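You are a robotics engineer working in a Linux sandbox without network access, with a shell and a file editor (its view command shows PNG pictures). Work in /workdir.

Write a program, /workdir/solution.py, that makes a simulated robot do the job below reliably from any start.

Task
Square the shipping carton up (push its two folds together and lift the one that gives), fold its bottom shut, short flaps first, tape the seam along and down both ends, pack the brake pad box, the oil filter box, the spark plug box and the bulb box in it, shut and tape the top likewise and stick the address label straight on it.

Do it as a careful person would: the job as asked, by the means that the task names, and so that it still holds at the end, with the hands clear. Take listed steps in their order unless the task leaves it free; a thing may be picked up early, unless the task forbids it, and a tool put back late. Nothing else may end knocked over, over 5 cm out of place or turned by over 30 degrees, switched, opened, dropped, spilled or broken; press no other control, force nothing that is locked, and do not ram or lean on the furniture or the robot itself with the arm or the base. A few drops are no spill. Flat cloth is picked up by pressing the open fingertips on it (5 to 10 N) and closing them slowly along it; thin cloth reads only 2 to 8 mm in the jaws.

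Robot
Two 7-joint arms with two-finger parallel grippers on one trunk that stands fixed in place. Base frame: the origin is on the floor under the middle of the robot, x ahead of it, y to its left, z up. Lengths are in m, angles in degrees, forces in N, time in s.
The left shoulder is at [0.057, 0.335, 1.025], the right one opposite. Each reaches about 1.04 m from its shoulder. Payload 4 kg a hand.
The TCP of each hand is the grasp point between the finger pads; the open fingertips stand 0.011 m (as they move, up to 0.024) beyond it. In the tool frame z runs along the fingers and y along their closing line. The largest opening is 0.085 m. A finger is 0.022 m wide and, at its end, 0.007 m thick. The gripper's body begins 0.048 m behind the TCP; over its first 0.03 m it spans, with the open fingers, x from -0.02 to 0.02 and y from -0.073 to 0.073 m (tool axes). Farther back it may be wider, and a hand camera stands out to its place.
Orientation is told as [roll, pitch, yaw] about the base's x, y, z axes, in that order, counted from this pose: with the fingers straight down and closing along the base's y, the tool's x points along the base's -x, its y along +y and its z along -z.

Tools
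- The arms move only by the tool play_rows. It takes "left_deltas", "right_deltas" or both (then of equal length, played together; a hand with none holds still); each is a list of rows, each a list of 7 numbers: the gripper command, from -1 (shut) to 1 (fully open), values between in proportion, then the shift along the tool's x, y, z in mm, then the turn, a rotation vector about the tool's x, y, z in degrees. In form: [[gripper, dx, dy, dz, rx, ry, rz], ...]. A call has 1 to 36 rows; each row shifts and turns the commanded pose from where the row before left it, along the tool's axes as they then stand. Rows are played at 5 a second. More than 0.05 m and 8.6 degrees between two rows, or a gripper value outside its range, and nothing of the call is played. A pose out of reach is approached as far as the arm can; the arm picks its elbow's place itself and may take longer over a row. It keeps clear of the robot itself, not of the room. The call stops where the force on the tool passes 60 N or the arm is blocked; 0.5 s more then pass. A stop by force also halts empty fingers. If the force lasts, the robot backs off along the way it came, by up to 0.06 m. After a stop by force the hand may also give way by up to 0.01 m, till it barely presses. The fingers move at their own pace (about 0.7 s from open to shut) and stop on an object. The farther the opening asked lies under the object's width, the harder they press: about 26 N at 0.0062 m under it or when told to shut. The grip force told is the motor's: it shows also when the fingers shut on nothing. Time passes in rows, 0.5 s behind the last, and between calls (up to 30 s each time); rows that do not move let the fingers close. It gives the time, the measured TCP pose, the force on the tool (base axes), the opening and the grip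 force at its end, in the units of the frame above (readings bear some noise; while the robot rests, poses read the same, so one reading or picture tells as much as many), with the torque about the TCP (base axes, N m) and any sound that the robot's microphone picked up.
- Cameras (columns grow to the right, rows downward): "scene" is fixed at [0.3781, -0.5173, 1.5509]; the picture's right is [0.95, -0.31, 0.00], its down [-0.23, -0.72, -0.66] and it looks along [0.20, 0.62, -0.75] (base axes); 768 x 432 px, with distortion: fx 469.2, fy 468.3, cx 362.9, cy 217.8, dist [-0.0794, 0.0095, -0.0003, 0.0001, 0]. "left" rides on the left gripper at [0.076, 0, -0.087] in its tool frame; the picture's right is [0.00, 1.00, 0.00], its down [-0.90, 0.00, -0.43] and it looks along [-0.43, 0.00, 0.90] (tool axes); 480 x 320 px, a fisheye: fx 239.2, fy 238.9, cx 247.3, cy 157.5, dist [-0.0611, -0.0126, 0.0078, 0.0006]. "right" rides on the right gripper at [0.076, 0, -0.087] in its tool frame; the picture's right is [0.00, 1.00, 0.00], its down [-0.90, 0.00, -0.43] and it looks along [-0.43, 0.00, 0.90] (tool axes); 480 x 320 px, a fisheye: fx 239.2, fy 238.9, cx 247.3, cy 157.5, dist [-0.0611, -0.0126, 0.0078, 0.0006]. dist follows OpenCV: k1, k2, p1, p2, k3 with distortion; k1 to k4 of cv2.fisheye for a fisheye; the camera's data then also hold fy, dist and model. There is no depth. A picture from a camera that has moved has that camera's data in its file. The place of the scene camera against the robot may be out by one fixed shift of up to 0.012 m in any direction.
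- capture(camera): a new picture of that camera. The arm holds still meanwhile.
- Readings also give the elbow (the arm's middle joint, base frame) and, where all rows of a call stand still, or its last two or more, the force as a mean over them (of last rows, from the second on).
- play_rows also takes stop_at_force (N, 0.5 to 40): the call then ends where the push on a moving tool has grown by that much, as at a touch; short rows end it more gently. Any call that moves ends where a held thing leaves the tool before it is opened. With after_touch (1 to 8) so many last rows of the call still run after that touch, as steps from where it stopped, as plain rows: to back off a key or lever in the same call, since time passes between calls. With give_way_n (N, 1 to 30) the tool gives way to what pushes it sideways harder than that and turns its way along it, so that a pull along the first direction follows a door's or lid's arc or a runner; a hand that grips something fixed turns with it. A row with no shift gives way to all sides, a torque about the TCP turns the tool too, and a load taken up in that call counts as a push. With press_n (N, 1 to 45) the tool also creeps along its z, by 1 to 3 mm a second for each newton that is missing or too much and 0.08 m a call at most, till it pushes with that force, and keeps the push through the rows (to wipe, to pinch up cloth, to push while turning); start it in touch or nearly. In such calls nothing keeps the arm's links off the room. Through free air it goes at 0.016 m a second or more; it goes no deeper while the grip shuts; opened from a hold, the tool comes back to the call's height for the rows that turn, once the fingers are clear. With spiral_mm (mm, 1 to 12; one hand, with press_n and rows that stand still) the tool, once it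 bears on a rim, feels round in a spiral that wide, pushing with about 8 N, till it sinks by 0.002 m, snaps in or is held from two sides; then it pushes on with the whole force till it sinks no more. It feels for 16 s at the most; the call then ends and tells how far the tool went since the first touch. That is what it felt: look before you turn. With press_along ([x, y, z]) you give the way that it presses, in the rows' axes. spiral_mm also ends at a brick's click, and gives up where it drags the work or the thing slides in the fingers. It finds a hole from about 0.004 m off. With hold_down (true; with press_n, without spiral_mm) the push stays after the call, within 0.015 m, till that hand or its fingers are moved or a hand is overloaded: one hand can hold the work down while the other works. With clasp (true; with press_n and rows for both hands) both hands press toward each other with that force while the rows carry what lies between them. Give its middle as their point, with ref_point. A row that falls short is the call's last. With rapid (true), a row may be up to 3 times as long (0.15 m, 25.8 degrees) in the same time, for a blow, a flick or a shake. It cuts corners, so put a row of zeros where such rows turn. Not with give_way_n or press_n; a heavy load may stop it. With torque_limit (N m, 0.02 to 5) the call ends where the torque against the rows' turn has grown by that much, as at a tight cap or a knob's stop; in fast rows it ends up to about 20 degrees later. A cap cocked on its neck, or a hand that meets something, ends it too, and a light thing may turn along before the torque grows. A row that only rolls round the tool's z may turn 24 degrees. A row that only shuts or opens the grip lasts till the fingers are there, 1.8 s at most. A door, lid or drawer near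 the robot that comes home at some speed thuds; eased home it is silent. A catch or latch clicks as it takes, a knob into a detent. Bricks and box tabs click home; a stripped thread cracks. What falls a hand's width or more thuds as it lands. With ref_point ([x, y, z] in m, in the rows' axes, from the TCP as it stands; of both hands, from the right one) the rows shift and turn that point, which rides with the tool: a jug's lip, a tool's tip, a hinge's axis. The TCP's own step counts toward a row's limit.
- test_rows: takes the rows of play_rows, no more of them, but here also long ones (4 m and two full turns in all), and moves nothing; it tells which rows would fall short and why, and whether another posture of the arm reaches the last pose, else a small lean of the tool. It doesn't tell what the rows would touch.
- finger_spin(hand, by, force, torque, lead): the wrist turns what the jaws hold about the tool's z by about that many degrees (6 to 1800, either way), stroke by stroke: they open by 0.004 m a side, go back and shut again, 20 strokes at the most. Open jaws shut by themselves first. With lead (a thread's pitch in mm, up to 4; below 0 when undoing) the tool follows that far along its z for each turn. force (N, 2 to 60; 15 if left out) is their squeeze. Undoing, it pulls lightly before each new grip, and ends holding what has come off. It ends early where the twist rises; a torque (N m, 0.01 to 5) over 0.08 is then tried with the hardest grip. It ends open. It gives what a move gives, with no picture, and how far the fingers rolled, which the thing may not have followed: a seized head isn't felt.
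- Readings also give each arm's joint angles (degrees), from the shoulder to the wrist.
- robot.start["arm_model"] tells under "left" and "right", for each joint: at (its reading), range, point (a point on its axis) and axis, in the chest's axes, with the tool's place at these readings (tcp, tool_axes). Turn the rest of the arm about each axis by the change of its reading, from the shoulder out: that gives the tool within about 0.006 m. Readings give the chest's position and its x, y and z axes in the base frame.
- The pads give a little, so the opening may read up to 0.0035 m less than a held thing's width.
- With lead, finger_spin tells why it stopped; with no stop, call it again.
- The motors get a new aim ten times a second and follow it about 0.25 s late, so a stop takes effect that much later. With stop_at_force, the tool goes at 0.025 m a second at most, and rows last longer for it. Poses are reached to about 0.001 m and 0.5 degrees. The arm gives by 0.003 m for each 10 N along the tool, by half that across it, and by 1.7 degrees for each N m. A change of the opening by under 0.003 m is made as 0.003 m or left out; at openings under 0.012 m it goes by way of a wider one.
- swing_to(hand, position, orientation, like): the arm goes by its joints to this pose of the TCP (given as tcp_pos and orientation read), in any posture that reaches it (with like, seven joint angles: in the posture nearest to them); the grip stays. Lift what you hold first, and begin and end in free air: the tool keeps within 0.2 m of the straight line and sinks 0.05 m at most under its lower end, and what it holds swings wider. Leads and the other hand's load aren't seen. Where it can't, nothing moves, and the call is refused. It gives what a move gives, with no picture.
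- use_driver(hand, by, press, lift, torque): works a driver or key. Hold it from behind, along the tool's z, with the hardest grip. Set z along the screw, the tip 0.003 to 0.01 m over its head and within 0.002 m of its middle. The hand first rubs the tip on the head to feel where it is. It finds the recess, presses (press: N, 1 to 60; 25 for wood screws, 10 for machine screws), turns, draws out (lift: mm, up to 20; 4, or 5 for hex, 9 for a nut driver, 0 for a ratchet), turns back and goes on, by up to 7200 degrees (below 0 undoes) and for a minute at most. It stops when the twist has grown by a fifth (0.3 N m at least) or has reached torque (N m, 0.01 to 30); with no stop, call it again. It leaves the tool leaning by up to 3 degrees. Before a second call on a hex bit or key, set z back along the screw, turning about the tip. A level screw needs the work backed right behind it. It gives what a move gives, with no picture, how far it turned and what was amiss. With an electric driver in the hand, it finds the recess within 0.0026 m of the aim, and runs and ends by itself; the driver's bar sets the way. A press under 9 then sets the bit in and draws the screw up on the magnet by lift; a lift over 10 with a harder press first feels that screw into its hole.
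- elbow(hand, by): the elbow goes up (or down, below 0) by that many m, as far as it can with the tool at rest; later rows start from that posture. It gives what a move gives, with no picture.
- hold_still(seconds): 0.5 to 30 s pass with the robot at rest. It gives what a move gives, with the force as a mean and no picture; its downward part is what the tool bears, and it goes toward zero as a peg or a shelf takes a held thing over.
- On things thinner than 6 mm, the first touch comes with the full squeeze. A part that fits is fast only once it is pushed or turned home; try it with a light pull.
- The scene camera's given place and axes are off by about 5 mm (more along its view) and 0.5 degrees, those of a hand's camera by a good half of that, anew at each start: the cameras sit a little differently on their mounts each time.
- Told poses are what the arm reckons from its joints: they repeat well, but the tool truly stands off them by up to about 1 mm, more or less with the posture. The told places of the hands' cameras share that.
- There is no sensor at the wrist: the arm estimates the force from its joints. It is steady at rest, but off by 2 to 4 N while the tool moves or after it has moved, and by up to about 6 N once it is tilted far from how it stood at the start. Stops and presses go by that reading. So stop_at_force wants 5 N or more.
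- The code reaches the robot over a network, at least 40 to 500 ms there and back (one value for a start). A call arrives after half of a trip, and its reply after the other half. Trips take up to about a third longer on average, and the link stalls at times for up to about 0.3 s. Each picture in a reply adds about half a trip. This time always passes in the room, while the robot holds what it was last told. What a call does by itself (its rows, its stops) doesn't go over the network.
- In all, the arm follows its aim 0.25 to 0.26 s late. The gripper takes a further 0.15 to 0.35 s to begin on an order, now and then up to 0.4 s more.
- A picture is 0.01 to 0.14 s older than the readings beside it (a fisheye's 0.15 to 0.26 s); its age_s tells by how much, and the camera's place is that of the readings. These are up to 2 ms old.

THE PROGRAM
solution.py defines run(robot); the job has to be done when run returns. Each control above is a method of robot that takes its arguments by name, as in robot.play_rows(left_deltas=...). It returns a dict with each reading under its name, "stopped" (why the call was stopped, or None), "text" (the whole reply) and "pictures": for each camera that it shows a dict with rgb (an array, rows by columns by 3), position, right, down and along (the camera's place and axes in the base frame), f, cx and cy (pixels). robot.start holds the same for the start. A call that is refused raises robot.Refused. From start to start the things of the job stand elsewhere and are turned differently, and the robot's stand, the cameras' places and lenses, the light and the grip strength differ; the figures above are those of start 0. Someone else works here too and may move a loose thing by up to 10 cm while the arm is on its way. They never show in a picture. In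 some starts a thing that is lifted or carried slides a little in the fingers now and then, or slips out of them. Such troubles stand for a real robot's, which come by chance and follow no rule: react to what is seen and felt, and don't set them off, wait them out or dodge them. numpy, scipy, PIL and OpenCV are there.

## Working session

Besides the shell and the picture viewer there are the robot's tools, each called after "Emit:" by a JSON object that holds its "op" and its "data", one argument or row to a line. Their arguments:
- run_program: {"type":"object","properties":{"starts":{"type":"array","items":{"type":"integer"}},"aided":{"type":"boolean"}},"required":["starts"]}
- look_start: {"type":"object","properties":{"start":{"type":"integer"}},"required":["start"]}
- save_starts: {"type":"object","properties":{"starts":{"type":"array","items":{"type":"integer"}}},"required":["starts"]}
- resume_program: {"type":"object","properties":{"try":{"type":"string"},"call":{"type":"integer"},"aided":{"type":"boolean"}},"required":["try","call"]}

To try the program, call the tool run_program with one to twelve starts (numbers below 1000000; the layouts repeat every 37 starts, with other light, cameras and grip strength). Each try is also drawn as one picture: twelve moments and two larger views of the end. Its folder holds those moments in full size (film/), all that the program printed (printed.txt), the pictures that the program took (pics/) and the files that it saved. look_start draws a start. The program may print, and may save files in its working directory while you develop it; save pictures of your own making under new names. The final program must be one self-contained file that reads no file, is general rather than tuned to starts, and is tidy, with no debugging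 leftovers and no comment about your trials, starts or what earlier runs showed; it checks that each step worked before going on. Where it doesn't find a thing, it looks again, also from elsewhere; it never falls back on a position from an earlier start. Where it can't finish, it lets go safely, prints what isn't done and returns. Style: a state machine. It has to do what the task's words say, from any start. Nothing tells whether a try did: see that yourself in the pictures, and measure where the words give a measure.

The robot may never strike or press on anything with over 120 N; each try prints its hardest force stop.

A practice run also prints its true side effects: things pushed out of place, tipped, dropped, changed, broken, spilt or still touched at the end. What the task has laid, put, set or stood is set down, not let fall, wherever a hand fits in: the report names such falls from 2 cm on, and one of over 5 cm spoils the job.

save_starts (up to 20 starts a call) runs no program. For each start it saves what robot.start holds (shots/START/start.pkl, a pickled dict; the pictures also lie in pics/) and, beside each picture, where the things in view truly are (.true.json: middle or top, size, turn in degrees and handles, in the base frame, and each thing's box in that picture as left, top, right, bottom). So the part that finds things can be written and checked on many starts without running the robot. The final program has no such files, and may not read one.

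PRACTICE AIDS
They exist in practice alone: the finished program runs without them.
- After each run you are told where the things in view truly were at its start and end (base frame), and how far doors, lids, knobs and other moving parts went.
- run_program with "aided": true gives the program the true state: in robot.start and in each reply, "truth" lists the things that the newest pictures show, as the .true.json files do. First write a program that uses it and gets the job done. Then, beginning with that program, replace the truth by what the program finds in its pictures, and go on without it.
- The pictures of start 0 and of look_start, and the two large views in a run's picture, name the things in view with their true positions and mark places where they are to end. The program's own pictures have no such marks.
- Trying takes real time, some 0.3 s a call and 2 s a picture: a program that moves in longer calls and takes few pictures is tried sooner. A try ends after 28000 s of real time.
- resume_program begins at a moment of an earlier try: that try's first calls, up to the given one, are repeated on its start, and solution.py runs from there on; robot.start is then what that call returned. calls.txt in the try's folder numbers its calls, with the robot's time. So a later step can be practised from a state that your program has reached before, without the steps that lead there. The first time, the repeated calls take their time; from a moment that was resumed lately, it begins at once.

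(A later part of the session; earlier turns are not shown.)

```bash
cd /workdir && sed -n 1,330p src/job.py
```

```text
# ---------------------------------------------------------------- the job

class Job:
    """The states of the job. Each returns the next state, or raises Trouble and is then begun anew."""

    def __init__(self, robot):
        self.arms = Arms(robot)
        self.eyes = Eyes(robot, self.arms)
        self.edge = self.wall = self.lane = self.berth = None
        self.carton = self.gun = self.gun_home = self.grip = self.label = self.way = None
        self.boxes, self.shear, self.skewed, self.upright = {}, 0, 0, False

    # ------------------------------------------------------------ helpers

    @staticmethod
    def paths(frame, pose, values):
        """Both hands' paths through pose(side, value), given in the frame."""
        return {hand: [frame @ pose(side, value) for value in values] for hand, side in SIDE.items()}

    def come_down(self, height, **paths):
        """Brings the hands to the start of their paths from a safe height."""
        self.arms.reach(**{hand: [path[0].at_height(max(height, path[0].p[2])), *path] for hand, path in paths.items()})
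        self.arms.move(speed=0.12, wait=0.2, **{hand: path[0] for hand, path in paths.items()})

    def go_up(self, height, *hands):
        self.arms.move(**{hand: self.arms.aim[hand].at_height(max(height, self.arms.aim[hand].p[2]))
                          for hand in hands or SIDE})

    def blocks(self, but=None):
        """The things on the left of the table, as (pose, size)."""
        return [(self.label + -0.003 * Z, (*LABEL, 0.01)), (self.label.at_height(TABLE + FEEDER[2] / 2), FEEDER),
                (Pose([0, self.wall + 0.5, 0]), (4, 1, 4)), *(box for name, box in self.boxes.items() if name != but)]

    def find_boxes(self):
        self.boxes = {name: self.eyes.box(name, pose) for name, (pose, _) in self.boxes.items()}

    def choose_lane(self):
        """The carton is worked on midway between the tape gun and the things on the left."""
        self.lane = (rightmost(self.blocks()) + (self.gun @ gun_shape())[..., 1].max() + 0.017) / 2

    def best_way(self, ways, *blocks):
        """The best of the ways that there are to handle any one box; empty if there is none."""
        blocks = [*blocks, (self.carton, 2 * vec(HALF_WIDTH, HALF_LENGTH, OPEN_END))]
        found = [way for name, box in self.boxes.items() for way in ways(name, *box, blocks + self.blocks(but=name))]
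        return max(found, key=lambda way: way[0], default=())[1:]

    def close_in(self, name, hand):
        """Brings the left hand down to a box, after a last look at it."""
        pose, size = self.boxes[name]
        self.arms.move(left=[hand.back(0.08), hand.back(0.05)], speed=0.12, wait=0.2)
        self.eyes.expect(name, box_patch(self.eyes.view('left'), name, pose), pose @ cuboid(size), 0.003)
        if self.arms.move(left=hand, touch=10):
            raise Trouble(f'something is in the way of the {name}')

    def right_hand_aside(self):
        self.arms.reach(right=viewing(-1, self.carton.at_height(0.79).p) + -0.12 * Y)

    def look(self):
        """Finds the standing carton; returns the angles of its upper flaps."""
        self.carton, flaps = self.eyes.carton(self.carton, fit_standing)
        return flaps

    def roll(self, start, end, camera, tilts, lift):
        """Clasps the end walls and rolls the carton about its length."""
        begin = self.carton.at_height(0)
        goal = level(self.edge + 0.11, self.lane, 0)

        def pose(side, share, gap, rise):
            roll, (x, y, _) = start + share * (end - start), begin.p + share * (goal.p - begin.p)
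            hand = clasping(side, roll + camera, np.interp(share, [0, 1], tilts), gap) + turn(Y, roll) @ (0.008 * Z)
            return level(x, y, middle_height(roll) + rise, (1 - share) * begin.yaw) @ hand

        def paths(*stations):
            return {hand: [pose(side, *station) for station in stations] for hand, side in SIDE.items()}

        carried = [(share, -0.006, lift) for share in np.linspace(0, 1, abs(end - start) // 6)]
        self.come_down(1.04, **paths((0, 0.02, 0), *carried))
        self.arms.move(**paths((0, -0.006, 0)), speed=0.03)
        self.arms.move(**paths(*carried), speed=0.1)
        self.arms.move(**paths((1, -0.006, 0), (1, 0.02, 0)), speed=0.04)
        self.carton = goal.at_height(middle_height(end))
        self.go_up(1.04)

    def place(self, depth, y, yaw):
        """Sees to it that the carton stands so far from the table's edge, lifting it by its end walls."""
        def paths(*stations):
            return {hand: [steering(carton, side, gap) for carton, gap in stations] for hand, side in SIDE.items()}

        for _ in range(4):
            flaps = self.look()
            start, goal = self.carton, level(self.edge + depth, y, self.carton.p[2], yaw)
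            if steps(start, goal, 0.012, 3) == 1:
                return flaps
            carried = [(carton + 0.006 * Z, -0.007) for carton in [start, *between(start, goal, 8)]]
            self.come_down(1.02, **paths((start, 0.022), *carried))
            self.arms.move(**paths((start, -0.007)), speed=0.03)
            self.arms.move(**paths(*carried, (goal, -0.007)), speed=0.07)
            self.arms.move(**paths((goal, 0.022)), speed=0.04)
            self.carton = goal
            self.go_up(1.04)
        raise Trouble('the carton does not go where it is put')

    def hold_lid(self, pose):
        self.arms.move(speed=0.07, left=[self.arms.aim['left'] + 0.036 * Z,
                                         *(self.carton @ pose(z) for z in (0.022, -0.014))])

    def hold_gun_ready(self, grip):
        way = [self.carton @ gun_at(*station) @ grip for station in TAPE_WAY]
        self.arms.reach(right=[way[0].at_height(1.17), *way])

    def lead_gun(self, stations, speed):
        self.arms.move(right=[self.carton @ gun_at(*station) @ self.grip for station in stations], speed=speed)

    def roller(self):
        """Where the held gun's roller is, in the carton's frame."""
        return (self.carton.inv() @ self.arms.pose('right') @ self.grip.inv()).p

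    def lay_tape(self, stations, normal):
        """Runs the roller over one face. At each station it makes up for how the gun has moved in the fingers."""
        def hand(station, deeper):
            return self.carton @ (gun_on(*station, normal) + -deeper * normal) @ self.grip

        self.arms.move(right=hand(stations[0], 0), speed=0.035)
        for here, there in zip(stations, stations[1:]):
            seen, lifted = by_roller(self.grip, self.eyes.gun_grip()), []
            if np.linalg.norm(seen.p - self.grip.p) > 0.009:
                lifted.append(hand(here, -0.012))
                self.grip = seen
                lifted.append(hand(here, -0.012))
            play = np.clip(ROLLER - normal @ (self.roller() - gun_at(*here).p), -0.003, 0.016)
            self.arms.move(right=[*lifted, hand(here, play), hand(there, play)], speed=0.04)

    def lift_gun(self):
        """Picks the gun up. One that has fallen on its face is first taken by its tail and turned over."""
        self.gun, on_face = self.eyes.gun(self.gun)
        grip = self.gun @ (by_tail(0, 0) + -0.004 * Z if on_face else GUN_GRIP)
        self.come_down(0.9, right=[(grip + 0.06 * Z).jaws(0.06), grip, grip.at_height(GUN_ALOFT)])
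        self.eyes.expect('tape gun', gun_patch(self.eyes.view('right'), self.gun), self.gun @ gun_shape(on_face))
        self.arms.move(right=grip.jaws(0.06), speed=0.06)
        self.arms.grasp('right', 'tape gun', 0, HANDLE)
        self.arms.move(right=grip + 0.05 * Z, speed=0.05)
        self.arms.move(right=grip.at_height(GUN_ALOFT), speed=0.15)
        if on_face:
            self.gun = level(0.84, (self.gun_home @ (-0.1 * X))[1], GUN_HEIGHT)
            way = [self.gun @ by_tail(slope, 180) for slope in range(60, -1, -10)]
            self.come_down(GUN_ALOFT, right=way)
            self.arms.move(right=way, speed=0.06)
            self.let_go_of_gun()
            raise Trouble('the tape gun had fallen on its face')

    def set_gun_down(self):
        self.come_down(GUN_ALOFT, right=[self.gun_home @ GUN_GRIP + 0.1 * Z, self.gun_home @ GUN_GRIP])
        grip = self.gun_home @ self.eyes.gun_grip()
        self.arms.move(right=grip + 0.03 * Z, speed=0.08)
        self.arms.move(right=grip, touch=15)
        self.gun = self.gun_home
        self.let_go_of_gun()

    def let_go_of_gun(self):
        self.arms.release('right', 0.06)
        self.go_up(1.0, 'right')

    # ------------------------------------------------------------ states

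    def survey(self):
        self.edge, self.carton, self.gun, self.label, self.boxes = self.eyes.survey()
        self.gun_home = self.gun
        self.wall = max(pose.p[1] for pose, _ in self.boxes.values()) + 0.115
        self.arms.kin['left'].elbow_room = max(0.33, self.wall - 0.135)
        self.choose_lane()
        return self.lay_out

    def check_boxes(self):
        """Looks whether a box has been moved into the way."""
        self.right_hand_aside()
        self.find_boxes()
        self.choose_lane()
        return self.lay_out

    def lay_out(self):
        """Slides the flat carton to where both folds have room for a hand."""
        flat, (self.shear,) = self.eyes.carton(self.carton, fit_lying)
        self.carton = flat
        if self.shear > 83:
            self.carton = flat.at_height(middle_height(90))
            return self.stand
        if self.shear > 15:
            return self.square
        blocks = self.blocks() + [(self.gun @ part, size) for part, size in GUN_PARTS]
        hands = [on_fold(side, 2, 0.02) for side in SIDE.values()]
        points = np.concatenate([borders(flat_shape()).reshape(-1, 3), *(hand @ hand_points(hand.w) for hand in hands)])
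        ideal = vec(self.edge + 0.125, self.lane + 0.015, TABLE)

        def merit(place):
            room = min(clearance(place @ points, blocks), 0.015)
            return room + 3 * min(room - 0.004, 0) - np.linalg.norm(place.p - ideal) / 12 - abs(place.yaw) / 2000

        goal = max((level(*ideal + vec(x, y, 0), yaw) for x in (-0.04, -0.02, 0, 0.02)
                    for y in np.linspace(-0.04, 0.04, 17) for yaw in (-10, 0, 10)), key=merit)
        if merit(flat) > merit(goal) - 0.005 or steps(flat, goal, 0.004, 2) == 1:
            return self.square
        self.come_down(0.9, **self.paths(flat, on_flat, [0.04]))
        self.eyes.expect('carton', self.eyes.view('left').patch('brown', flat.p, 0.2), flat @ flat_shape())
        self.arms.move(**self.paths(flat, on_flat, [0]), speed=0.05)
        self.arms.move(speed=0.06, spin=15, **{hand: [place @ on_flat(side, 0) for place in between(flat, goal, 3)]
                                               for hand, side in SIDE.items()})
        self.carton = goal
        self.go_up(0.85)
        return self.lay_out

    def square(self):
        """Pushes the folds together, lifts the right one and breaks the creases, so that the carton stays square."""
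        arms, start = self.arms, self.shear if self.shear > 15 else 2
        flat = self.carton @ Pose(-np.mean(fold_places(start), 0) * Y)
        self.come_down(0.9, **{hand: [flat @ on_fold(side, start, 0.02) + 0.055 * Z, flat @ on_fold(side, 94)]
                               for hand, side in SIDE.items()})
        self.eyes.expect('carton', self.eyes.view('left').patch('brown', flat.p, 0.2), self.carton @ lying_shape(start))
        if arms.move(**self.paths(flat, lambda side, gap: on_fold(side, start, gap) + 0.004 * Z, [0.02]), touch=15):
            raise Trouble('something lies beside the folds')
        arms.move(**self.paths(flat, lambda side, gap: on_fold(side, start, gap), [0.02, 0]), speed=0.06)
        arms.move(**self.paths(flat, on_fold, np.linspace(start + 3, 94, 29)))
        arms.move(right=[flat @ on_roof(96, 0.011, w) for w in np.linspace(0.03, 0.06, 7)], speed=0.04)
        arms.move(left=[arms.aim['left'] + vec(0, 0.02, 0.02), arms.aim['left'] + vec(0, 0.10, 0.24)])
        arms.move(right=[flat @ on_roof(shear, np.interp(shear, [100, 130], [0.011, 0.004]))
                         for shear in np.linspace(96, 131, 12)])
        arms.pause(10)
        arms.move(right=[flat @ on_roof(shear, 0.004) for shear in np.linspace(131, 90, 12)])
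        arms.move(right=[flat @ on_roof(85, -0.008), flat @ on_roof(80, -0.05)], speed=0.04)
        self.carton = flat @ Pose(-0.015 * Y)
        return self.check_boxes

    def stand(self):
        """Stands the carton bottom up."""
        self.carton, roll = self.eyes.carton(self.carton, partial(fit_rolled, False))
        if roll == 180:
            return self.fold
        self.roll(90, 180, -70, (22, 3), 0.008)
        return self.stand

    def fold(self):
        """Folds the short flaps in, keeps them down with one hand and folds the long flaps over them."""
        near, _, far, _ = self.look()
        if min(near, far) > 35:
            return self.take_gun
        arms, carton = self.arms, self.carton
        above = carton.p[2] + OPEN_END + 0.05
        if max(near, far) < 25:
            self.come_down(above, **{hand: [carton @ on_short_flap(side, 0, -0.025), carton @ on_short_flap(side, 100)]
                                     for hand, side in SIDE.items()})
            arms.move(**self.paths(carton, on_short_flap, np.linspace(0, 100, 13)))
            arms.move(left=[carton @ on_both_short_flaps(w) for w in np.linspace(0.002, OPEN, 14)])
        for hand, dip in (('right', 0.017), ('left', 0.011)):
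            self.go_up(above, hand)
            path = [carton @ on_long_flap(SIDE[hand], angle) for angle in np.linspace(0, 90, 12)]
            self.come_down(above, **{hand: [carton @ on_long_flap(SIDE[hand], 0, -0.02), *path]})
            arms.move(**{hand: [*path, carton @ on_long_flap(SIDE[hand], 90, dip)]})
        arms.pause(6)
        arms.move(**self.paths(carton, on_long_flap, np.linspace(80, 30, 6)))
        self.go_up(above)
        return self.fold

    def take_gun(self):
        """Moves and turns the carton so that both arms reach all of its seam, and picks up the tape gun."""
        y = np.clip(-0.06, self.lane - 0.035, max(self.lane, rightmost(self.blocks()) - 0.21))
        self.place(max(0.115, 0.61 - self.edge), y, np.interp(y, [-0.14, -0.06, 0], [41, 49, 52]))
        self.lift_gun()
        return self.tape

    def tape(self):
        """Holds the long flaps shut and runs the gun up one end, along the seam and down the other end."""
        arms, carton = self.arms, self.carton
        self.hold_gun_ready(GUN_GRIP)
        grip = self.eyes.gun_grip()
        if steps(grip, GUN_GRIP, 0.012, 15) > 1:
            return self.put_gun_back
        self.hold_gun_ready(grip)
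        self.grip = grip
        press = [carton @ astride_seam(z, w) for z, w in
                 ((0.09, OPEN), (0.014, OPEN), (0.008, 0.065), (0.002, 0.045), (-0.014, 0.045))]
        arms.reach(left=[*press, carton @ beside_seam(0), carton @ behind_gun(0)])
        arms.move(left=press, speed=0.05)
        self.lead_gun(TAPE_APPROACH, 0.12)
        self.lay_tape(FIRST_END, -Y)
        self.lead_gun(FIRST_CORNER, 0.035)
        self.lay_tape(SEAM_START, Z)
        self.hold_lid(beside_seam)
        self.lay_tape(SEAM_REST, Z)
        self.hold_lid(behind_gun)
        self.lead_gun(LAST_CORNER, 0.035)
        self.lay_tape(LAST_END, Y)
        return self.leave_seam

    def leave_seam(self):
        """Takes both hands off the carton, from wherever the gun has got to. Pulling it away cuts the tape."""
        arms, carton, (_, y, z) = self.arms, self.carton, self.roller()
        if y > 0.09 and z < LID - 0.02:
            self.lead_gun(TAPE_CUT[:1], 0.06)
            way_back = TAPE_CUT + TAPE_RETURN
        else:
            arms.move(right=arms.aim['right'] + carton.R @ vec(0, np.sign(y) * 0.02, max(0, LID + 0.068 - z)), speed=0.06)
            way_back = [station for station in TAPE_RETURN if station[0] < y] + TAPE_RETURN[-1:]
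        if arms.aim['left'].p[2] < carton.p[2] + LID + 0.1:
            arms.move(left=[arms.aim['left'] + 0.036 * Z, carton @ beside_seam(0.06),
                            carton @ beside_seam(0.15) + 0.2 * Y])
        self.lead_gun(way_back, 0.12)
        self.grip = None
        self.go_up(1.17, 'right')
        return self.put_gun_back

    def put_gun_back(self):
        if 'right' in self.arms.holding:
            self.set_gun_down()
        return self.check_tape

    def check_tape(self):
        if min(self.look()) < 70:
            return self.fold
        self.place(0.12, self.lane, 0)
        taped = self.eyes.taped(self.carton)
        self.go_up(self.carton.p[2] + 0.22)
        if not taped:
            return self.take_gun
        return self.take_label if self.upright else self.turn_over

    def turn_over(self):
        """Rolls the carton onto its taped bottom."""
        self.carton, roll = self.eyes.carton(self.carton, partial(fit_rolled, True))
        if roll == 0:
            self.upright = True
            return self.take_box
```

```bash
cd /workdir && sed -n 330,500p src/job.py; cat src/dbg.py; cat mk.py
```

```text
            return self.take_box
        self.roll(roll, 0, 15, (np.interp(roll, [0, 180], [24, -25]), 24), 0.025)
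        return self.turn_over

    def take_box(self):
        """Picks up the box that is easiest to take, with the carton well within the left arm's reach."""
        arms = self.arms
        self.look()
        if self.berth is None or self.carton.p[0] > max(0.6, self.edge + 0.092):
            self.berth = self.berth or rightmost(self.boxes.values()) - HALF_LENGTH - 0.055
            self.place(0.08, self.berth, 0)
        self.right_hand_aside()
        self.find_boxes()
        if not (best := self.best_way(box_grips)):
            return self.free_box
        name, grip, held = best
        width = self.boxes[name][1][1]
        over, place = (self.carton @ hand for hand in packing(name, width, held))
        aloft = Pose([min(grip.p[0], over.p[0] + 0.04), grip.back(0.08).p[1], over.p[2]], grip.R, grip.w)
        self.way = [*between(aloft.jaws(None), over, 2), place]
        arms.reach(left=[aloft, grip.back(0.08), grip, aloft, *self.way])
        self.close_in(name, grip)
        arms.grasp('left', name, held.w, width)
        arms.move(left=[arms.aim['left'].back(0.08), aloft.jaws(None)], speed=0.12)
        return self.pack_box

    def free_box(self):
        """Draws a box into the open, when the fingers have room at none."""
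        brink = Pose([self.edge - 0.5, 0, TABLE]), (1, 4, 0.024)
        name, start, end = self.best_way(box_drags, brink)
        self.arms.reach(left=[start.back(0.08).at_height(0.98), start.back(0.08), start, end])
        self.close_in(name, start + 0.004 * Z)
        self.arms.move(left=[start, start, end, end, end.back(0.02)], speed=0.03)
        self.go_up(0.98, 'left')
        return self.take_box

    def pack_box(self):
        """Sets the box down in the carton."""
        arms, name = self.arms, self.arms.holding.get('left')
        if not name:
            return self.check_packed
        halfway, over, place = self.way
        arms.move(left=[halfway, over], speed=0.15)
        arms.move(left=[place + 0.055 * Z, place], touch=8)
        if arms.aim['left'].p[2] > place.p[2] + 0.045:
            raise Trouble(f'the {name} does not go in')
        arms.release('left', place.w + 0.011)
        arms.move(left=arms.aim['left'] + 0.055 * Z, speed=0.05)
        arms.move(left=over, speed=0.15)
        return self.check_packed

    def check_packed(self):
        for name in self.eyes.contents(self.carton):
            self.boxes.pop(name, None)
        return self.take_box if self.boxes else self.fold

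    def take_label(self):
        """Pinches the end that stands out from the feeder and peels the label off."""
        arms = self.arms
        self.look()
        self.label = self.eyes.label(self.label)
        end = self.label @ Pose([-LABEL[0] / 2, 0, 0.005])
        self.skewed = np.clip(self.label.yaw, -8, 15) - self.label.yaw  # keeps the wrist off wall and carton
        grip, lifted = end @ pinching(20, self.skewed, 0.03), end @ pinching(12, self.skewed, 0) + 0.17 * Z
        self.come_down(0.95, left=[end @ pinching(20, self.skewed, 0.03, -0.02), grip, lifted,
                                   *(self.carton @ laying_label(angle, self.skewed) for angle in (70, 4))])
        arms.move(left=grip, speed=0.05)
        arms.grasp('left', 'label', 0, 0)
        arms.move(left=lifted, speed=0.08)
        return self.stick_label

    def stick_label(self):
        """Lays the label along the far half of the lid, free end first, and dabs it down."""
        arms, carton, skewed = self.arms, self.carton, self.skewed
        if 'left' not in arms.holding:
            return self.take_label
        arms.reach(right=[carton @ dabbing(-0.15, 0.12), carton @ dabbing(0.07, 0)])
        for _ in range(3):
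            arms.move(left=carton @ laying_label(45, skewed) + 0.06 * Z, speed=0.15, wait=1)
            x = free_end(self.eyes.view('right'), carton)
            if x is None:
                arms.release('left', 0.012)
                raise Trouble('the label is not in the fingers')
            if abs(x - HALF_WIDTH / 2) < 0.003:
                break
            skewed -= np.degrees((x - HALF_WIDTH / 2) / 0.145)
        arms.move(left=[carton @ laying_label(angle, skewed) for angle in (45, 35, 25, 15, 4)], speed=0.05)
        arms.move(right=[carton @ dabbing(-0.03, 0.02), carton @ dabbing(-0.03, -0.01)], speed=0.1)
        arms.move(left=carton @ laying_label(6, skewed))
        arms.release('left', 0.012)
        arms.move(left=arms.aim['left'] + 0.05 * Y, speed=0.03)
        arms.move(left=arms.aim['left'] + vec(0, 0.03, 0.15))
        arms.move(right=[carton @ dabbing(y, z) for y in (-0.03, 0, 0.03, 0.05, 0.072, -0.05, -0.072)
                         for z in (0.02, -0.008, -0.008, 0.02)], speed=0.08)
        self.go_up(1.0)
        return self.check_label

    def check_label(self):
        self.right_hand_aside()
        place = self.carton @ level(HALF_WIDTH / 2, 0, LID, 90)
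        if abs(wrap(self.eyes.label(place).yaw - place.yaw, 180)) > 5:
            print('Not done: the label sticks askew.')
        return self.tidy_up

    def tidy_up(self):
        """Sees to it that the tape gun lies as it was found, and leaves both hands high over the table."""
        self.arms.reach(left=viewing(1, self.carton.p))
        if 'right' not in self.arms.holding:
            self.gun, on_face = self.eyes.gun(self.gun)
            if not on_face and steps(self.gun, self.gun_home, 0.03, 10) == 1:
                return None
            self.lift_gun()
        self.set_gun_down()
        return self.tidy_up

    # ------------------------------------------------------------ when something went wrong

    def recover(self, state):
        """Takes the hands out of the work and names the state to begin again with."""
        if state == self.tape and self.grip:
            return self.leave_seam
        for hand in SIDE:
            with suppress(Trouble):
                away = self.arms.aim[hand].back(0 if hand in self.arms.holding else 0.03)
                height = 1.17 if self.arms.holding.get(hand) == 'tape gun' else 1.05
                self.arms.move(speed=0.1, **{hand: [away, away.at_height(max(height, away.p[2]))]})
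        return {self.square: self.check_boxes, self.tape: self.put_gun_back}.get(state, state)

    def give_up(self, state):
        """Puts down what the hands hold, where they took it."""
        for hand in list(self.arms.holding):
            with suppress(Trouble):
                source = self.arms.taken_at[hand]
                self.come_down(1.05, **{hand: [source + 0.05 * Z, source]})
                self.arms.move(touch=10, **{hand: source})
                self.arms.release(hand, min(OPEN, self.arms.pose(hand).w + 0.015))
                self.go_up(1.05, hand)
        print(f'Not done: the job from the step "{state.__name__.replace("_", " ")}" on.')

    def work(self, state):
        visits = Counter()
        while state:
            step = state.__name__, self.upright, len(self.boxes)
            visits[step] += 1
            if visits[step] > MAX_VISITS:
                return self.give_up(state)
            try:
                state = state()
            except Trouble as trouble:
                print(f'{state.__name__}: {trouble}')
                state = self.recover(state)


def run(robot):
    job = Job(robot)
    job.work(job.survey)
# ================= development only
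import json, inspect, os
np.set_printoptions(precision=3, suppress=True, linewidth=200)
def P4(p): return [round(float(v), 4) for v in (*p.p, p.yaw)]
class Spy:
    def __init__(s, r): s.r = r; s.start = r.start; s.Refused = r.Refused; s.T = {}; s.n = RESUME['call'] if RESUME else 0; s.last = r.start; s.log = open('log.jsonl', 'w'); s.note('start', {}, r.start)
    def tag(s):
        f = inspect.currentframe(); t = []
        while f:
            if isinstance(f.f_locals.get('self'), (Job, Eyes)) and f.f_code.co_name not in ('both', 'come_down', 'go_up', 'find', 'views', 'view', '<listcomp>'): t.append('%s:%d' % (f.f_code.co_name, f.f_lineno))
            f = f.f_back
        return '/'.join(t[::-1])
    def note(s, name, kw, r):
        if 'truth' in r: s.T = {t['name'].replace('shipping carton ', ''): t for t in r['truth']}
        d = {k: v for k, v in r.items() if k not in ('pictures', 'text', 'arm_model')}
        d['tail'] = [l for l in r.get('text', '').split('\n') if not re.match(r'(left|right)(_| joints allow)|clock|chest', l)]
        d.update(n=s.n, name=name, tag=s.tag(), kw=kw)
        s.log.write(json.dumps(d, default=lambda a: np.asarray(a).tolist()) + '\n'); s.log.flush()
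        if name != 'capture': s.last = r
        if r.get('stopped') or 'out of reach' in r.get('text', ''): print('  !', s.n, d['tag'], ' | '.join(d['tail'])[-150:].replace('; the commanded pose is now the measured one', ''), file=OUT)
    def __getattr__(s, name):
        def call(**kw):
            s.n += 1
            try: r = getattr(s.r, name)(**kw)
            except s.Refused as e: s.n -= 1; s.note('refused', kw, s.last); raise
            s.note(name, kw, r); return r
        return call
    def carton(s):
        T = s.T; out = ' '.join('%s=%g' % (''.join(w[0] for w in n.replace('back', 'K').split()), t['now']) for n, t in sorted(T.items()) if abs(t.get('now', 0)) > 0.5 and n not in ('back wall', 'right wall'))
        if 'left wall' in T and 'right wall' in T:
            a, b = vec(*T['left wall']['centre']), vec(*T['right wall']['centre']); out = '%s %.1f ' % (np.round((a + b) / 2, 4).tolist(), np.degrees(np.arctan2(b[0] - a[0], a[1] - b[1]))) + out
        return out
OUT = open('out.txt', 'w', buffering=1)
_find = Eyes.find
def find(self, what, near, stations, fit, *a, **k):
    def fit2(views, near):
        r = fit(views, near); t = next((t for n, t in self.robot.T.items() if what in n and 'feeder' not in n), None)
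        print('   see', self.robot.n, what, P4(r[0]), *[np.round(np.asarray(x, float), 2) for x in r[1:]], '| true', self.robot.carton() if what == 'carton' else t and (t['centre'], t['yaw'], t['tilt'], t.get('handles', '')), file=OUT)
        return r
    return _find(self, what, near, stations, fit2, *a, **k)
Eyes.find = find
def debug(self):
    self.robot.capture(camera='scene'); print('   dbg', self.robot.n, self.robot.carton(), file=OUT)
Eyes.debug = debug
def dump(o):
    if isinstance(o, Pose): return {'Pose': [o.p.tolist(), o.R.tolist(), o.w]}
    if isinstance(o, set): return {'set': list(o)}
    return {'arr': o.tolist()} if isinstance(o, np.ndarray) else o.item()
def undump(d): return Pose(*d['Pose']) if 'Pose' in d else np.array(d['arr']) if 'arr' in d else set(d['set']) if 'set' in d else d
def note_state(job, name):
    r = job.arms.robot
    st = dict(call=r.n, state=name, job={k: v for k, v in vars(job).items() if k not in ('arms', 'eyes')}, eyes=dict(grey=job.eyes.grey, mount=job.eyes.mount),
              arms=dict(aim=job.arms.aim, holding=job.arms.holding), room=job.arms.kin['left'].elbow_room, model=MODEL)
    open('states.jsonl', 'a').write(json.dumps(st, default=dump) + '\n')
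    print('#', name, 'call', r.n, 't', r.last['clock'], file=OUT)
_astray = Patch.astray
def astray(self, faces, play):
    r = _astray(self, faces, play); print('   astray', SPY.n, round(r, 3), file=OUT); return r
Patch.astray = astray
_fgg = fit_gun_grip
def fit_gun_grip(view, hand):
    g, m = _fgg(view, hand); t = SPY.T.get('red tape gun'); out = ''
    if t:
        I = (hand @ g.inv()).inv(); c, h = I @ t['centre'], I @ t['handles'][0]; out = 'roller err x %.0f z %.0f' % (1000 * (c[0] + 0.1395), 1000 * (c[2] + 1.49 * (c[2] - h[2])))
    print('   grip', SPY.n, (1000 * (g.p - GUN_GRIP.p)).round(1), 'droop %.1f' % -np.degrees(rotvec(g.R @ GUN_GRIP.R.T))[1], round(m, 2), out, 'F', SPY.last['right_grasp_force'], file=OUT)
    return g, m
def logged(name):
    f = getattr(Job, name)
    def state(self):
        note_state(self, name)
        if name == STOP and SPY.n > (RESUME or {}).get('call', 0): return None
        try: return f(self)
        except Trouble as e:
            import traceback; print('TROUBLE', SPY.n, e, [(f.name, f.lineno) for f in traceback.extract_tb(e.__traceback__)][1:4], file=OUT); raise
    state.__name__ = name; setattr(Job, name, state)
for _n in list(vars(Job))[list(vars(Job)).index('survey'):list(vars(Job)).index('recover')]:
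    if len(inspect.signature(getattr(Job, _n)).parameters) == 1: logged(_n)
def run(robot):
    global MODEL, SPY
    MODEL = RESUME['model'] if RESUME else {k: robot.start[k] for k in ('arm_model', 'chest position', 'chest axes')}
    spy = SPY = Spy(robot); spy.start = spy.last = {**robot.start, **MODEL}
    job = Job(spy); state = job.survey
    if RESUME:
        if any(np.linalg.norm(job.arms.pose(h).p - RESUME['arms']['aim'][h].p) > 0.006 for h in SIDE): return print('REPLAY DIVERGED')
        for o, k in ((job, 'job'), (job.eyes, 'eyes'), (job.arms, 'arms')): vars(o).update(RESUME[k])
        job.arms.kin['left'].elbow_room = RESUME['room']; state = getattr(job, RESUME['state'])
    job.work(state); note_state(job, 'end')
# mk.py [stop=STATE] [from=RUN:CALL] : builds the development solution.py
import sys,json,glob
a=dict(x.split('=') for x in sys.argv[1:])
s=''.join(open('src/%s.py'%f).read() for f in 'base kin arms paths grips cam shapes fits eyes job dbg'.split())
r='None'
if 'from' in a:
    run,call=a['from'].split(':'); L=[l for l in open(glob.glob('runs/%s/**/states.jsonl'%run,recursive=True)[0]) if json.loads(l)['call']==int(call)]
    r='json.loads(%r, object_hook=undump)'%L[-1]
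s+='STOP = %r\nRESUME = %s\n'%(a.get('stop'),r)
if 'extra' in a: s+=open(a['extra']).read()
open('solution.py','w').write(s); compile(s,'solution.py','exec')
```

```bash
cd /workdir && sed -n 28,100p runs/065_start27/out.txt | cut -c1-220; cat lg.py; python3 lg.py 065_start27 126 133 right
```

```text
  ! 86 work:1611/state:1691/take_gun:1399/place:1231 stopped in row 2 (left hand): the held thing left the tool
  ! 88 work:1611/state:1691/take_gun:1399/place:1232 stopped in row 3 (left hand): the held thing left the tool
   see 93 carton [0.6056, -0.0756, 0.8643, 47.7004] [51.08 90.02 52.05 90.  ] 0.86 | true [0.605, -0.076, 0.864] 47.9 Kbf=49.9 fbf=49.6 lbf=86.9 lw=89.9 rbf=86.9
   see 95 tape gun [0.7801, -0.5222, 0.769, -10.8287] 0.0 0.89 | true ([0.652, -0.446, 0.769], -11.0, 0, [[0.557, -0.444, 0.769]])
   astray 98 0.0
# tape call 102 t 251.3
   grip 106 [-3.8  0.  -2.9] droop 11.9 0.86 roller err x 1 z 2 F 20.5
   grip 115 [-4.   0.  -1.5] droop 11.3 0.88 roller err x 1 z 4 F 20.9
   grip 117 [-3.9  0.  -0.1] droop 10.2 0.86 roller err x -0 z 2 F 21.2
   grip 121 [-3.7  0.  -3.7] droop 12.1 0.88 roller err x 2 z 3 F 20.8
  ! 123 work:1611/state:1691/tape:1420/hold_lid:1238 stopped in row 3 (left hand): the held thing left the tool
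   grip 126 [-4.2  0.  -2.4] droop 11.6 0.85 roller err x 1 z 4 F 21.0
   grip 128 [-4.1  0.  -2.1] droop 11.1 0.86 roller err x 1 z 1 F 20.9
   grip 130 [-4.1  0.  -2. ] droop 11.2 0.85 roller err x 1 z 2 F 21.0
  ! 131 work:1611/state:1691/tape:1421/lay_tape:1265 46 N | stops so far: 1 | stopped in row 11 (right hand): the arm was blocked (forearm on the robot's body)
TROUBLE 131 stopped in row 11 (right hand): the arm was blocked (forearm on the robot's body); the commanded pose is now the measured one [('tape', 1421), ('lay_tape', 1265), ('move', 317)]
# leave_seam call 131 t 331.3
# put_gun_back call 135 t 342.2
   grip 138 [-4.7  0.  -2.4] droop 12.2 0.86 roller err x 1 z 1 F 20.9
# check_tape call 142 t 362.8
   see 145 carton [0.6055, -0.0758, 0.8643, 47.5214] [88.35 90.33 89.94 90.  ] 0.9 | true [0.605, -0.076, 0.864] 47.9 Kbf=90.3 fbf=90.3 ftf=0.6 lbf=90 lw=89.8 rbf=90
   see 148 carton [0.6055, -0.076, 0.8643, 47.6746] [87.96 90.17 87.65 90.2 ] 0.9 | true [0.605, -0.076, 0.864] 47.9 Kbf=90.3 fbf=90.3 ftf=0.6 lbf=90 lw=89.8 rbf=90
   see 159 carton [0.5441, -0.126, 0.8643, 0.4917] [86.92 90.16 86.9  90.31] 0.91 | true [0.5435, -0.126, 0.864] 0.3 Kbf=90.3 fbf=90.2 lbf=90 lw=89.8 rbf=90
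# take_gun call 163 t 413.5
   see 166 carton [0.5445, -0.1258, 0.8643, 0.2884] [88.38 89.9  88.5  89.81] 0.91 | true [0.5435, -0.126, 0.864] 0.3 Kbf=90.3 fbf=90.2 lbf=90 lw=89.8 rbf=90
   see 175 carton [0.6041, -0.078, 0.8643, 46.1319] [90.24 89.94 84.99 90.16] 0.91 | true [0.604, -0.078, 0.864] 46.5 Kbf=90.2 fbf=90.2 lbf=89.9 lw=89.8 rbf=89.9
   see 177 tape gun [0.7821, -0.5154, 0.769, -9.6021] 0.0 0.9 | true ([0.652, -0.441, 0.769], -10.0, 0, [[0.557, -0.442, 0.769]])
   astray 180 0.0
# tape call 184 t 458.6
   grip 188 [-3.3  0.  -1.8] droop 12.4 0.86 roller err x 2 z 1 F 21.2
TROUBLE 189 the work is out of the right arm's reach [('tape', 1410), ('hold_gun_ready', 1243), ('reach', 370)]
# put_gun_back call 191 t 479.4
   grip 194 [-5.4  0.  -2. ] droop 12.6 0.86 roller err x 1 z 0 F 20.3
# check_tape call 198 t 498.7
   see 202 carton [0.6041, -0.0777, 0.8643, 46.1618] [90.   89.87 90.08 90.67] 0.95 | true [0.604, -0.078, 0.864] 46.5 Kbf=90.2 fbf=90.2 lbf=89.9 lw=89.8 rbf=89.9
   see 205 carton [0.6041, -0.0774, 0.8643, 46.1848] [88.5  90.11 90.18 90.47] 0.95 | true [0.604, -0.078, 0.864] 46.5 Kbf=90.2 fbf=90.2 lbf=89.9 lw=89.8 rbf=89.9
   see 214 carton [0.5431, -0.1247, 0.8643, 0.2374] [88.93 90.11 89.2  90.  ] 0.91 | true [0.543, -0.125, 0.864] 0.0 Kbf=90.2 fbf=90.2 lbf=89.9 lw=89.8 rbf=89.9
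# take_gun call 218 t 542.1
   see 221 carton [0.543, -0.1249, 0.8643, 0.1319] [89.38 90.2  89.1  90.64] 0.92 | true [0.543, -0.125, 0.864] 0.0 Kbf=90.2 fbf=90.2 lbf=89.9 lw=89.8 rbf=89.9
   see 231 carton [0.6056, -0.0766, 0.8643, 46.3019] [87.46 90.41 87.91 90.56] 0.95 | true [0.6055, -0.077, 0.864] 46.3 Kbf=90.2 fbf=90.2 lbf=89.9 lw=89.8 rbf=89.9
   see 233 tape gun [0.7853, -0.5184, 0.769, -9.591] 0.0 0.9 | true ([0.656, -0.445, 0.769], -10.0, 0, [[0.561, -0.445, 0.769]])
   astray 236 0.0
# tape call 240 t 595.7
   grip 244 [-4.7  0.  -1.1] droop 15.5 0.85 roller err x 1 z 2 F 20.5
# put_gun_back call 244 t 607.6
   grip 249 [-4.8  0.  -0.2] droop 15.2 0.86 roller err x 0 z 3 F 20.9
# check_tape call 253 t 632.7
   see 256 carton [0.6054, -0.0767, 0.8643, 46.0776] [87.23 90.   90.52 90.49] 0.93 | true [0.6055, -0.077, 0.864] 46.3 Kbf=90.2 fbf=90.2 lbf=89.9 lw=89.8 rbf=89.9
   see 259 carton [0.6054, -0.0767, 0.8643, 46.0429] [87.11 90.29 85.48 90.15] 0.95 | true [0.6055, -0.077, 0.864] 46.3 Kbf=90.2 fbf=90.2 lbf=89.9 lw=89.8 rbf=89.9
   see 268 carton [0.5425, -0.1242, 0.8643, 0.2589] [87.63 90.26 86.73 89.91] 0.92 | true [0.5425, -0.1245, 0.864] -0.3 Kbf=90.2 fbf=90.2 lbf=89.9 lw=89.8 rbf=89.9
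# take_gun call 272 t 671.8
   see 275 carton [0.5427, -0.1244, 0.8643, -0.0848] [86.1  90.34 86.7  90.22] 0.91 | true [0.5425, -0.1245, 0.864] -0.3 Kbf=90.2 fbf=90.2 lbf=89.9 lw=89.8 rbf=89.9
   see 284 carton [0.6073, -0.0747, 0.8643, 46.0269] [86.5  90.42 90.16 90.27] 0.94 | true [0.607, -0.0755, 0.864] 46.3 Kbf=90.2 fbf=90.2 lbf=89.9 lw=89.9 rbf=89.9
   see 286 tape gun [0.7864, -0.5179, 0.769, -9.3968] 0.0 0.89 | true ([0.656, -0.444, 0.769], -10.0, 0, [[0.561, -0.445, 0.769]])
   astray 289 0.0
# tape call 293 t 717.2
   grip 297 [-2.5  0.  -1.4] droop 8.3 0.87 roller err x 1 z 4 F 21.2
   grip 306 [-2.1  0.  -1.4] droop 8.0 0.89 roller err x 1 z 1 F 20.6
   grip 308 [-1.   0.   0.7] droop 7.0 0.87 roller err x 0 z 3 F 20.6
   grip 312 [-3.   0.  -2.8] droop 9.4 0.88 roller err x 1 z 3 F 21.0
   grip 316 [-3.2  0.  -2.1] droop 8.8 0.86 roller err x 0 z 2 F 20.8
   grip 318 [-3.6  0.  -0.9] droop 8.1 0.85 roller err x -0 z 1 F 21.0
   grip 320 [-2.9  0.  -1. ] droop 8.0 0.84 roller err x 0 z 1 F 20.2
   grip 325 [-3.4  0.  -3.8] droop 9.3 0.72 roller err x 1 z 3 F 20.3
   grip 327 [-4.1  0.  -3.9] droop 8.3 0.69 roller err x 1 z 3 F 20.7
# leave_seam call 328 t 810.1
  ! 329 work:1611/state:1691/leave_seam:1431/lead_gun:1246 , trunk or arm so far: 46 N | stops so far: 1 | stopped in row 3 (left hand): the held thing left the tool
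# put_gun_back call 333 t 828.1
   grip 341 [-22.6   0.    0.4] droop 12.7 0.85 roller err x 0 z 0 F 20.3
# check_tape call 345 t 863.4
   see 348 carton [0.6107, -0.0774, 0.8643, 46.589] [85.56 89.47 90.52 90.34] 0.9 | true [0.6105, -0.078, 0.864] 46.6 Kbf=90.3 fbf=90.2 lbf=90 lw=89.8 rbf=90
   see 351 carton [0.6104, -0.0773, 0.8643, 46.6851] [85.69 89.68 90.16 90.16] 0.91 | true [0.6105, -0.078, 0.864] 46.6 Kbf=90.3 fbf=90.2 lbf=90 lw=89.8 rbf=90
   see 360 carton [0.5436, -0.1249, 0.8643, 0.1359] [86.25 90.1  85.96 90.28] 0.92 | true [0.543, -0.125, 0.864] 0.0 Kbf=90.3 fbf=90.2 lbf=90 lw=89.8 rbf=90
import sys,json
run=sys.argv[1]; a,b=int(sys.argv[2]),int(sys.argv[3])
for l in open('/workdir/runs/%s/log.jsonl'%run):
    d=json.loads(l)
    if a<=d['n']<=b and d['name']!='capture':
        print(d['n'],d['name'][:5],d['tag'][-22:],round(d['clock']),*['| %s %s F%s w%.1f'%(h[0],[round(x,3) for x in d[h+'_tcp_pos']],[round(x) for x in d[h+'_force']],1000*d[h+'_gripper_width']) for h in (sys.argv[4:] or ('left','right'))],d.get('heard') or '')
127 play_ ape:1421/lay_tape:1265 323 | r [0.581, -0.049, 1.116] F[1, 0, -3] w22.0 rip, rip
129 play_ ape:1421/lay_tape:1265 327 | r [0.506, 0.019, 1.1] F[0, 0, 1] w22.0 rip, rip
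131 play_ ape:1421/lay_tape:1265 331 | r [0.465, 0.055, 1.081] F[0, 2, -4] w22.4 rip
132 play_ e:1691/leave_seam:1434 333 | r [0.449, 0.07, 1.135] F[-1, 3, -8] w22.0 
133 play_ e:1691/leave_seam:1437 336 | r [0.45, 0.07, 1.135] F[1, 2, -7] w22.0 
```

```bash
cd /workdir && cat t7.py; cat dry.py; cat dev.py
```

```text
import dry as D
from dry import *
def one(x,lane,yaw,z,droop,n=12,edge=0.425):
    D.N=str(n); os.environ['DROOP']=str(droop); r=Fake(n); r.swings=[]; job=r.job=Job(r); job.survey()
    job.edge=edge; job.lane=lane; job.carton=level(edge+0.11,lane,z); job.eyes.flaps=(50,90,50,90); job.gun=job.gun_home=level(0.8,lane-0.33,GUN_HEIGHT)
    job.look(); r.log=[]; r.swings=[]
    try:
        job.place(x-edge,lane,yaw); job.lift_gun(); job.tape(); job.leave_seam(); job.put_gun_back(); job.place(0.12,lane,0)
    except Trouble as e: return 'FAIL '+str(e)[-18:]
    k=job.arms.kin; sl=sr=0; aa=9; j4=0; wall=0
    for tag,q,P,sw,_ in r.log[::3]:
        A={h:armpts(k[h],q[h]) for h in SIDE}; A2={h:np.vstack([A[h],np.linspace(P[h].back(0.15).p,P[h].back(0.05).p,5)]) for h in SIDE}
        aa=min(aa,cKDTree(A2['left']).query(A2['right'])[0].min()); sl=max(sl,k['left'].strain([q['left']])); sr=max(sr,k['right'].strain([q['right']])); j4=max(j4,q['right'][3]); wall=max(wall,A['left'][:,1].max()+0.05)
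    return '%4.1f %4.1f %3.0f %3.0f s%d'%(sl,sr,1000*aa,j4,len(r.swings))
if __name__=='__main__':
    for x,lane,yaw in eval(sys.argv[1]):
        print(x,lane,yaw,' | '.join(one(x,lane,yaw,z,d) for z in (0.864,0.79) for d in (-2,15)),flush=True)
import os; os.environ['OMP_NUM_THREADS']='1'
from dev import *
for _f in ('arms','eyes','job'): exec(open('/workdir/src/%s.py'%_f).read())
exec(open('/workdir/geo.py').read())
import inspect
LAY=json.load(open('layouts.json'))
class Fake:
    class Refused(Exception): pass
    def __init__(s,n):
        s.start=pickle.load(open('shots/%d/start.pkl'%n,'rb')); s.k={h:Kin(s.start,h) for h in SIDE}
        s.q={h:vec(*s.start[h+'_joint angles']) for h in SIDE}; s.t=0; s.log=[]
        s.P={h:Pose(s.start[h+'_tcp_pos'],Rot.from_euler('xyz',s.start[h+'_orientation'],degrees=True).as_matrix()@FINGERS_DOWN,OPEN) for h in SIDE}
    def rep(s):
        r={'stopped':None,'text':'','clock':s.t}
        for h in SIDE:
            r[h+'_tcp_pos']=s.P[h].p; r[h+'_orientation']=Rot.from_matrix(s.P[h].R@FINGERS_DOWN.T).as_euler('xyz',degrees=True); r[h+'_gripper_width']=s.P[h].w; r[h+'_joint angles']=s.q[h]; r[h+'_force']=[0,0,0]; r[h+'_grasp_force']=20
        return r
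    def tag(s):
        f=inspect.currentframe(); t=[]
        while f:
            if isinstance(f.f_locals.get('self'),(Job,Eyes)) and f.f_code.co_name not in('both','come_down','go_up'): t.append('%s:%d'%(f.f_code.co_name,f.f_lineno) if isinstance(f.f_locals.get('self'),Job) else 'look')
            f=f.f_back
        return ('T' if s.job.upright else 'B')+'/'.join(dict.fromkeys(t[::-1]))
    def play_rows(s,left_deltas=None,right_deltas=None,**kw):
        tag=s.tag()
        for i in range(len(left_deltas or right_deltas)):
            for h,d in zip(SIDE,(left_deltas,right_deltas)):
                if d:
                    r=d[i]; assert np.linalg.norm(r[1:4])<=50 and np.linalg.norm(r[4:])<=8.6
                    s.P[h]=s.P[h]@Pose(vec(*r[1:4])/1000,cv2.Rodrigues(np.radians(r[4:]))[0],(r[0]+1)*OPEN/2)
                    q=s.k[h].ik(s.P[h],s.q[h])
                    if q is None: raise Trouble('fake: out of reach')
                    s.q[h]=q
            s.t+=0.2; s.log.append((tag,dict(s.q),dict(s.P),False,s.ctx()))
        s.t+=0.8; return s.rep()
    def swing_to(s,hand,position,orientation,like):
        q0=s.q[hand]; tag=s.tag(); n=int(abs(like-q0).max()/8)+2; w=s.P[hand].w
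        s.swings.append('%s.%s%d'%(tag.split(':')[0],hand[0],abs(like-q0).max()))
        for q in np.linspace(q0,like,n):
            s.q[hand]=q; s.P[hand]=s.k[hand].fk(q)[0].jaws(w); s.t+=0.2; s.log.append((tag,dict(s.q),dict(s.P),hand,s.ctx()))
        return s.rep()
    def ctx(s):
        f=inspect.currentframe(); free=False
        while f: free|=f.f_code.co_name=='reach'; f=f.f_back
        return s.job.carton,dict(s.job.arms.holding),free,getattr(s.job.eyes,'form',None)
    def hold_still(s,seconds): s.t+=seconds; return s.rep()
exec(open('dryeyes.py').read())
def dry(n,verbose=False):
    global N; N=str(n); r=Fake(n); r.swings=[]; job=r.job=Job(r); st=job.survey; err=''
    try:
        seq=[]
        while st:
            seq.append(st.__name__); st=st()
            if len(seq)>60: raise Trouble(seq[-5:])
    except Trouble as e:
        import traceback; err='FAIL %s %s %s'%(job.upright,[(f.name,f.lineno) for f in traceback.extract_tb(e.__traceback__)][1:4],e)
    W={}; r.k=job.arms.kin
    for tag,q,P,sw,(C,hold,free,form) in r.log:
        A={h:armpts(r.k[h],q[h]) for h in SIDE}; A2={h:np.vstack([A[h],np.linspace(P[h].back(0.15).p,P[h].back(0.05).p,5)]) for h in SIDE}
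        d=cKDTree(A2['left']).query(A2['right'])[0].min()
        w=W.setdefault(tag,dict(sl=0,sr=0,aa=9,wall=9,hh=999,sw=9)); w['q']=q
        w['sl']=max(w['sl'],r.k['left'].strain([q['left']])); w['sr']=max(w['sr'],r.k['right'].strain([q['right']])); w['aa']=min(w['aa'],d)
        w['wall']=min(w['wall'],LAY[N]['wall']-max(A['left'][:,1].max()+0.05,(P['left']@hand_points(P['left'].w))[:,1].max()))
        if d<0.2: w['hh']=min(w['hh'],gap(hp(P['left'])[::3],hp(P['right'])[::3]))
        if hold.get('right'): w['hh']=min(w['hh'],gap(P['right']@GUN_GRIP.inv()@GUNPTS[::3],hp(P['left'])[::3]),gap(P['right']@GUN_GRIP.inv()@GUNPTS[::3],A['left'])-48)
        if free and form is not None:
            for h in SIDE:
                if last[h] is P[h]: continue
                pts=np.vstack([hp(P[h])[::7],A[h]-0.045*Z])
                if hold.get(h)=='tape gun': pts=np.vstack([pts,P[h]@GUN_GRIP.inv()@GUNPTS[::5]])
                top=(C@form)[...,2].max()
                w['sw']=min(w['sw'],clearance(pts,[(C.at_height(top-0.2),(0.157 if C.p[2]>0.75 else 0.25,0.227,0.4)),(level(job.edge+0.5,0,0.315),(1,2,1))]))
        last=P
    print('== %d t=%.0f %s swings %s'%(n,r.t,err,len(r.swings)))
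    for i,(tag,w) in enumerate(W.items()):
        if verbose or (i and (w['sl']>6 or w['sr']>6 or w['aa']<0.118 or w['wall']<0.015 or w['hh']<12 or w['sw']<0.02 and 'check_tape' not in tag)):
            print('   %-28s str %.1f %.1f aa %.3f hh %3.0f wall %.3f sw %.3f'%(tag,w['sl'],w['sr'],w['aa'],w['hh'],w['wall'],w['sw']),*([np.round(w['q'][h]).astype(int).tolist() for h in SIDE] if verbose else []))
    return r
if __name__=='__main__':
    for a in sys.argv[1:]: dry(int(a.strip('v')),'v' in a); sys.stdout.flush()
for _f in ('base','kin','cam','shapes'): exec(open('/workdir/src/%s.py'%_f).read())
import pickle, json, glob, sys, time
from PIL import Image
np.set_printoptions(precision=4,suppress=True,linewidth=170)
def pic(f):
    d=json.load(open(f.replace('.png','.json'))); d['rgb']=np.array(Image.open(f).convert('RGB')); return d
def load(f,grey=None): return View(pic(f),grey)
def tile(ims,cols,f='/workdir/v/a.png'):
    h=max(i.shape[0] for i in ims); w=max(i.shape[1] for i in ims); rows=(len(ims)+cols-1)//cols
    W=np.zeros((rows*h,cols*w,3),np.uint8)
    for k,i in enumerate(ims):
        if i.ndim==2: i=np.dstack([i]*3)
        W[h*(k//cols):h*(k//cols)+i.shape[0],w*(k%cols):w*(k%cols)+i.shape[1]]=i
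    Image.fromarray(W).save(f)
def truths(n):
    T={}
    for f in glob.glob('/workdir/shots/%d/pics/*.true.json'%n):
        for t in json.load(open(f))['things']: T[t['name']]=t
    return T
def overlay(patch,pts):
    im=np.clip(patch.view.rgb,0,255).astype(np.uint8); im[patch.mask&~grow(patch.mask,-1)]=(255,0,255)
    px=patch.view.project(pts)
    for p in px[patch.on_outline(px)]: cv2.circle(im,tuple(np.round(p).astype(int).tolist()),1,(0,255,255),-1)
    return im
def flat_true(T):
    t=T['shipping carton back wall']; yaw=np.degrees(np.arctan2(-t['axis'][1],-t['axis'][0]))
    if 0:
        d=vec(*T['shipping carton left wall']['centre'])-t['pivot']; yaw=np.degrees(np.arctan2(-d[0],d[1]))
    return level(*t['centre'][:2],TABLE,yaw)@Pose([0.0007,0.075,0])
for _f in ('paths','grips','fits'): exec(open('/workdir/src/%s.py'%_f).read())
def undump(d): return Pose(*d['Pose']) if 'Pose' in d else np.array(d['arr']) if 'arr' in d else d
import functools
@functools.lru_cache(4)
def states(run): return [json.loads(l,object_hook=undump) for l in open('/workdir/runs/%s/states.jsonl'%run)]
import functools
@functools.lru_cache(4)
def log(run): return [json.loads(l) for l in open('/workdir/runs/%s/log.jsonl'%run)]
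def shot(run,call):
    """the View of the capture with this call number"""
    caps=[d for d in log(run) if d['name']=='capture']; F=sorted(glob.glob('/workdir/runs/%s/pics/*.png'%run))[-len(caps):]
    i=[d['n'] for d in caps].index(call); cam=caps[i]['kw']['camera']; assert cam in F[i]
    if cam=='scene': return pic(F[i])['rgb']
    e=states(run)[-1]['eyes']; last=[d for d in log(run) if d['n']<call and 'left_tcp_pos' in d][-1]; v=View(pic(F[i]),e['grey'][cam],e['mount'][cam],last[cam+'_gripper_width']); v.hand=hand_pose(last,cam); v.truth={t['name']:t for t in caps[i].get('truth',[])}; return v
def rgb(run,call):
    v=shot(run,call); return v if isinstance(v,np.ndarray) else v.rgb.clip(0,255).astype(np.uint8)
def hand_pose(d,h): return Pose(d[h+'_tcp_pos'],Rot.from_euler('xyz',d[h+'_orientation'],degrees=True).as_matrix()@FINGERS_DOWN)
```

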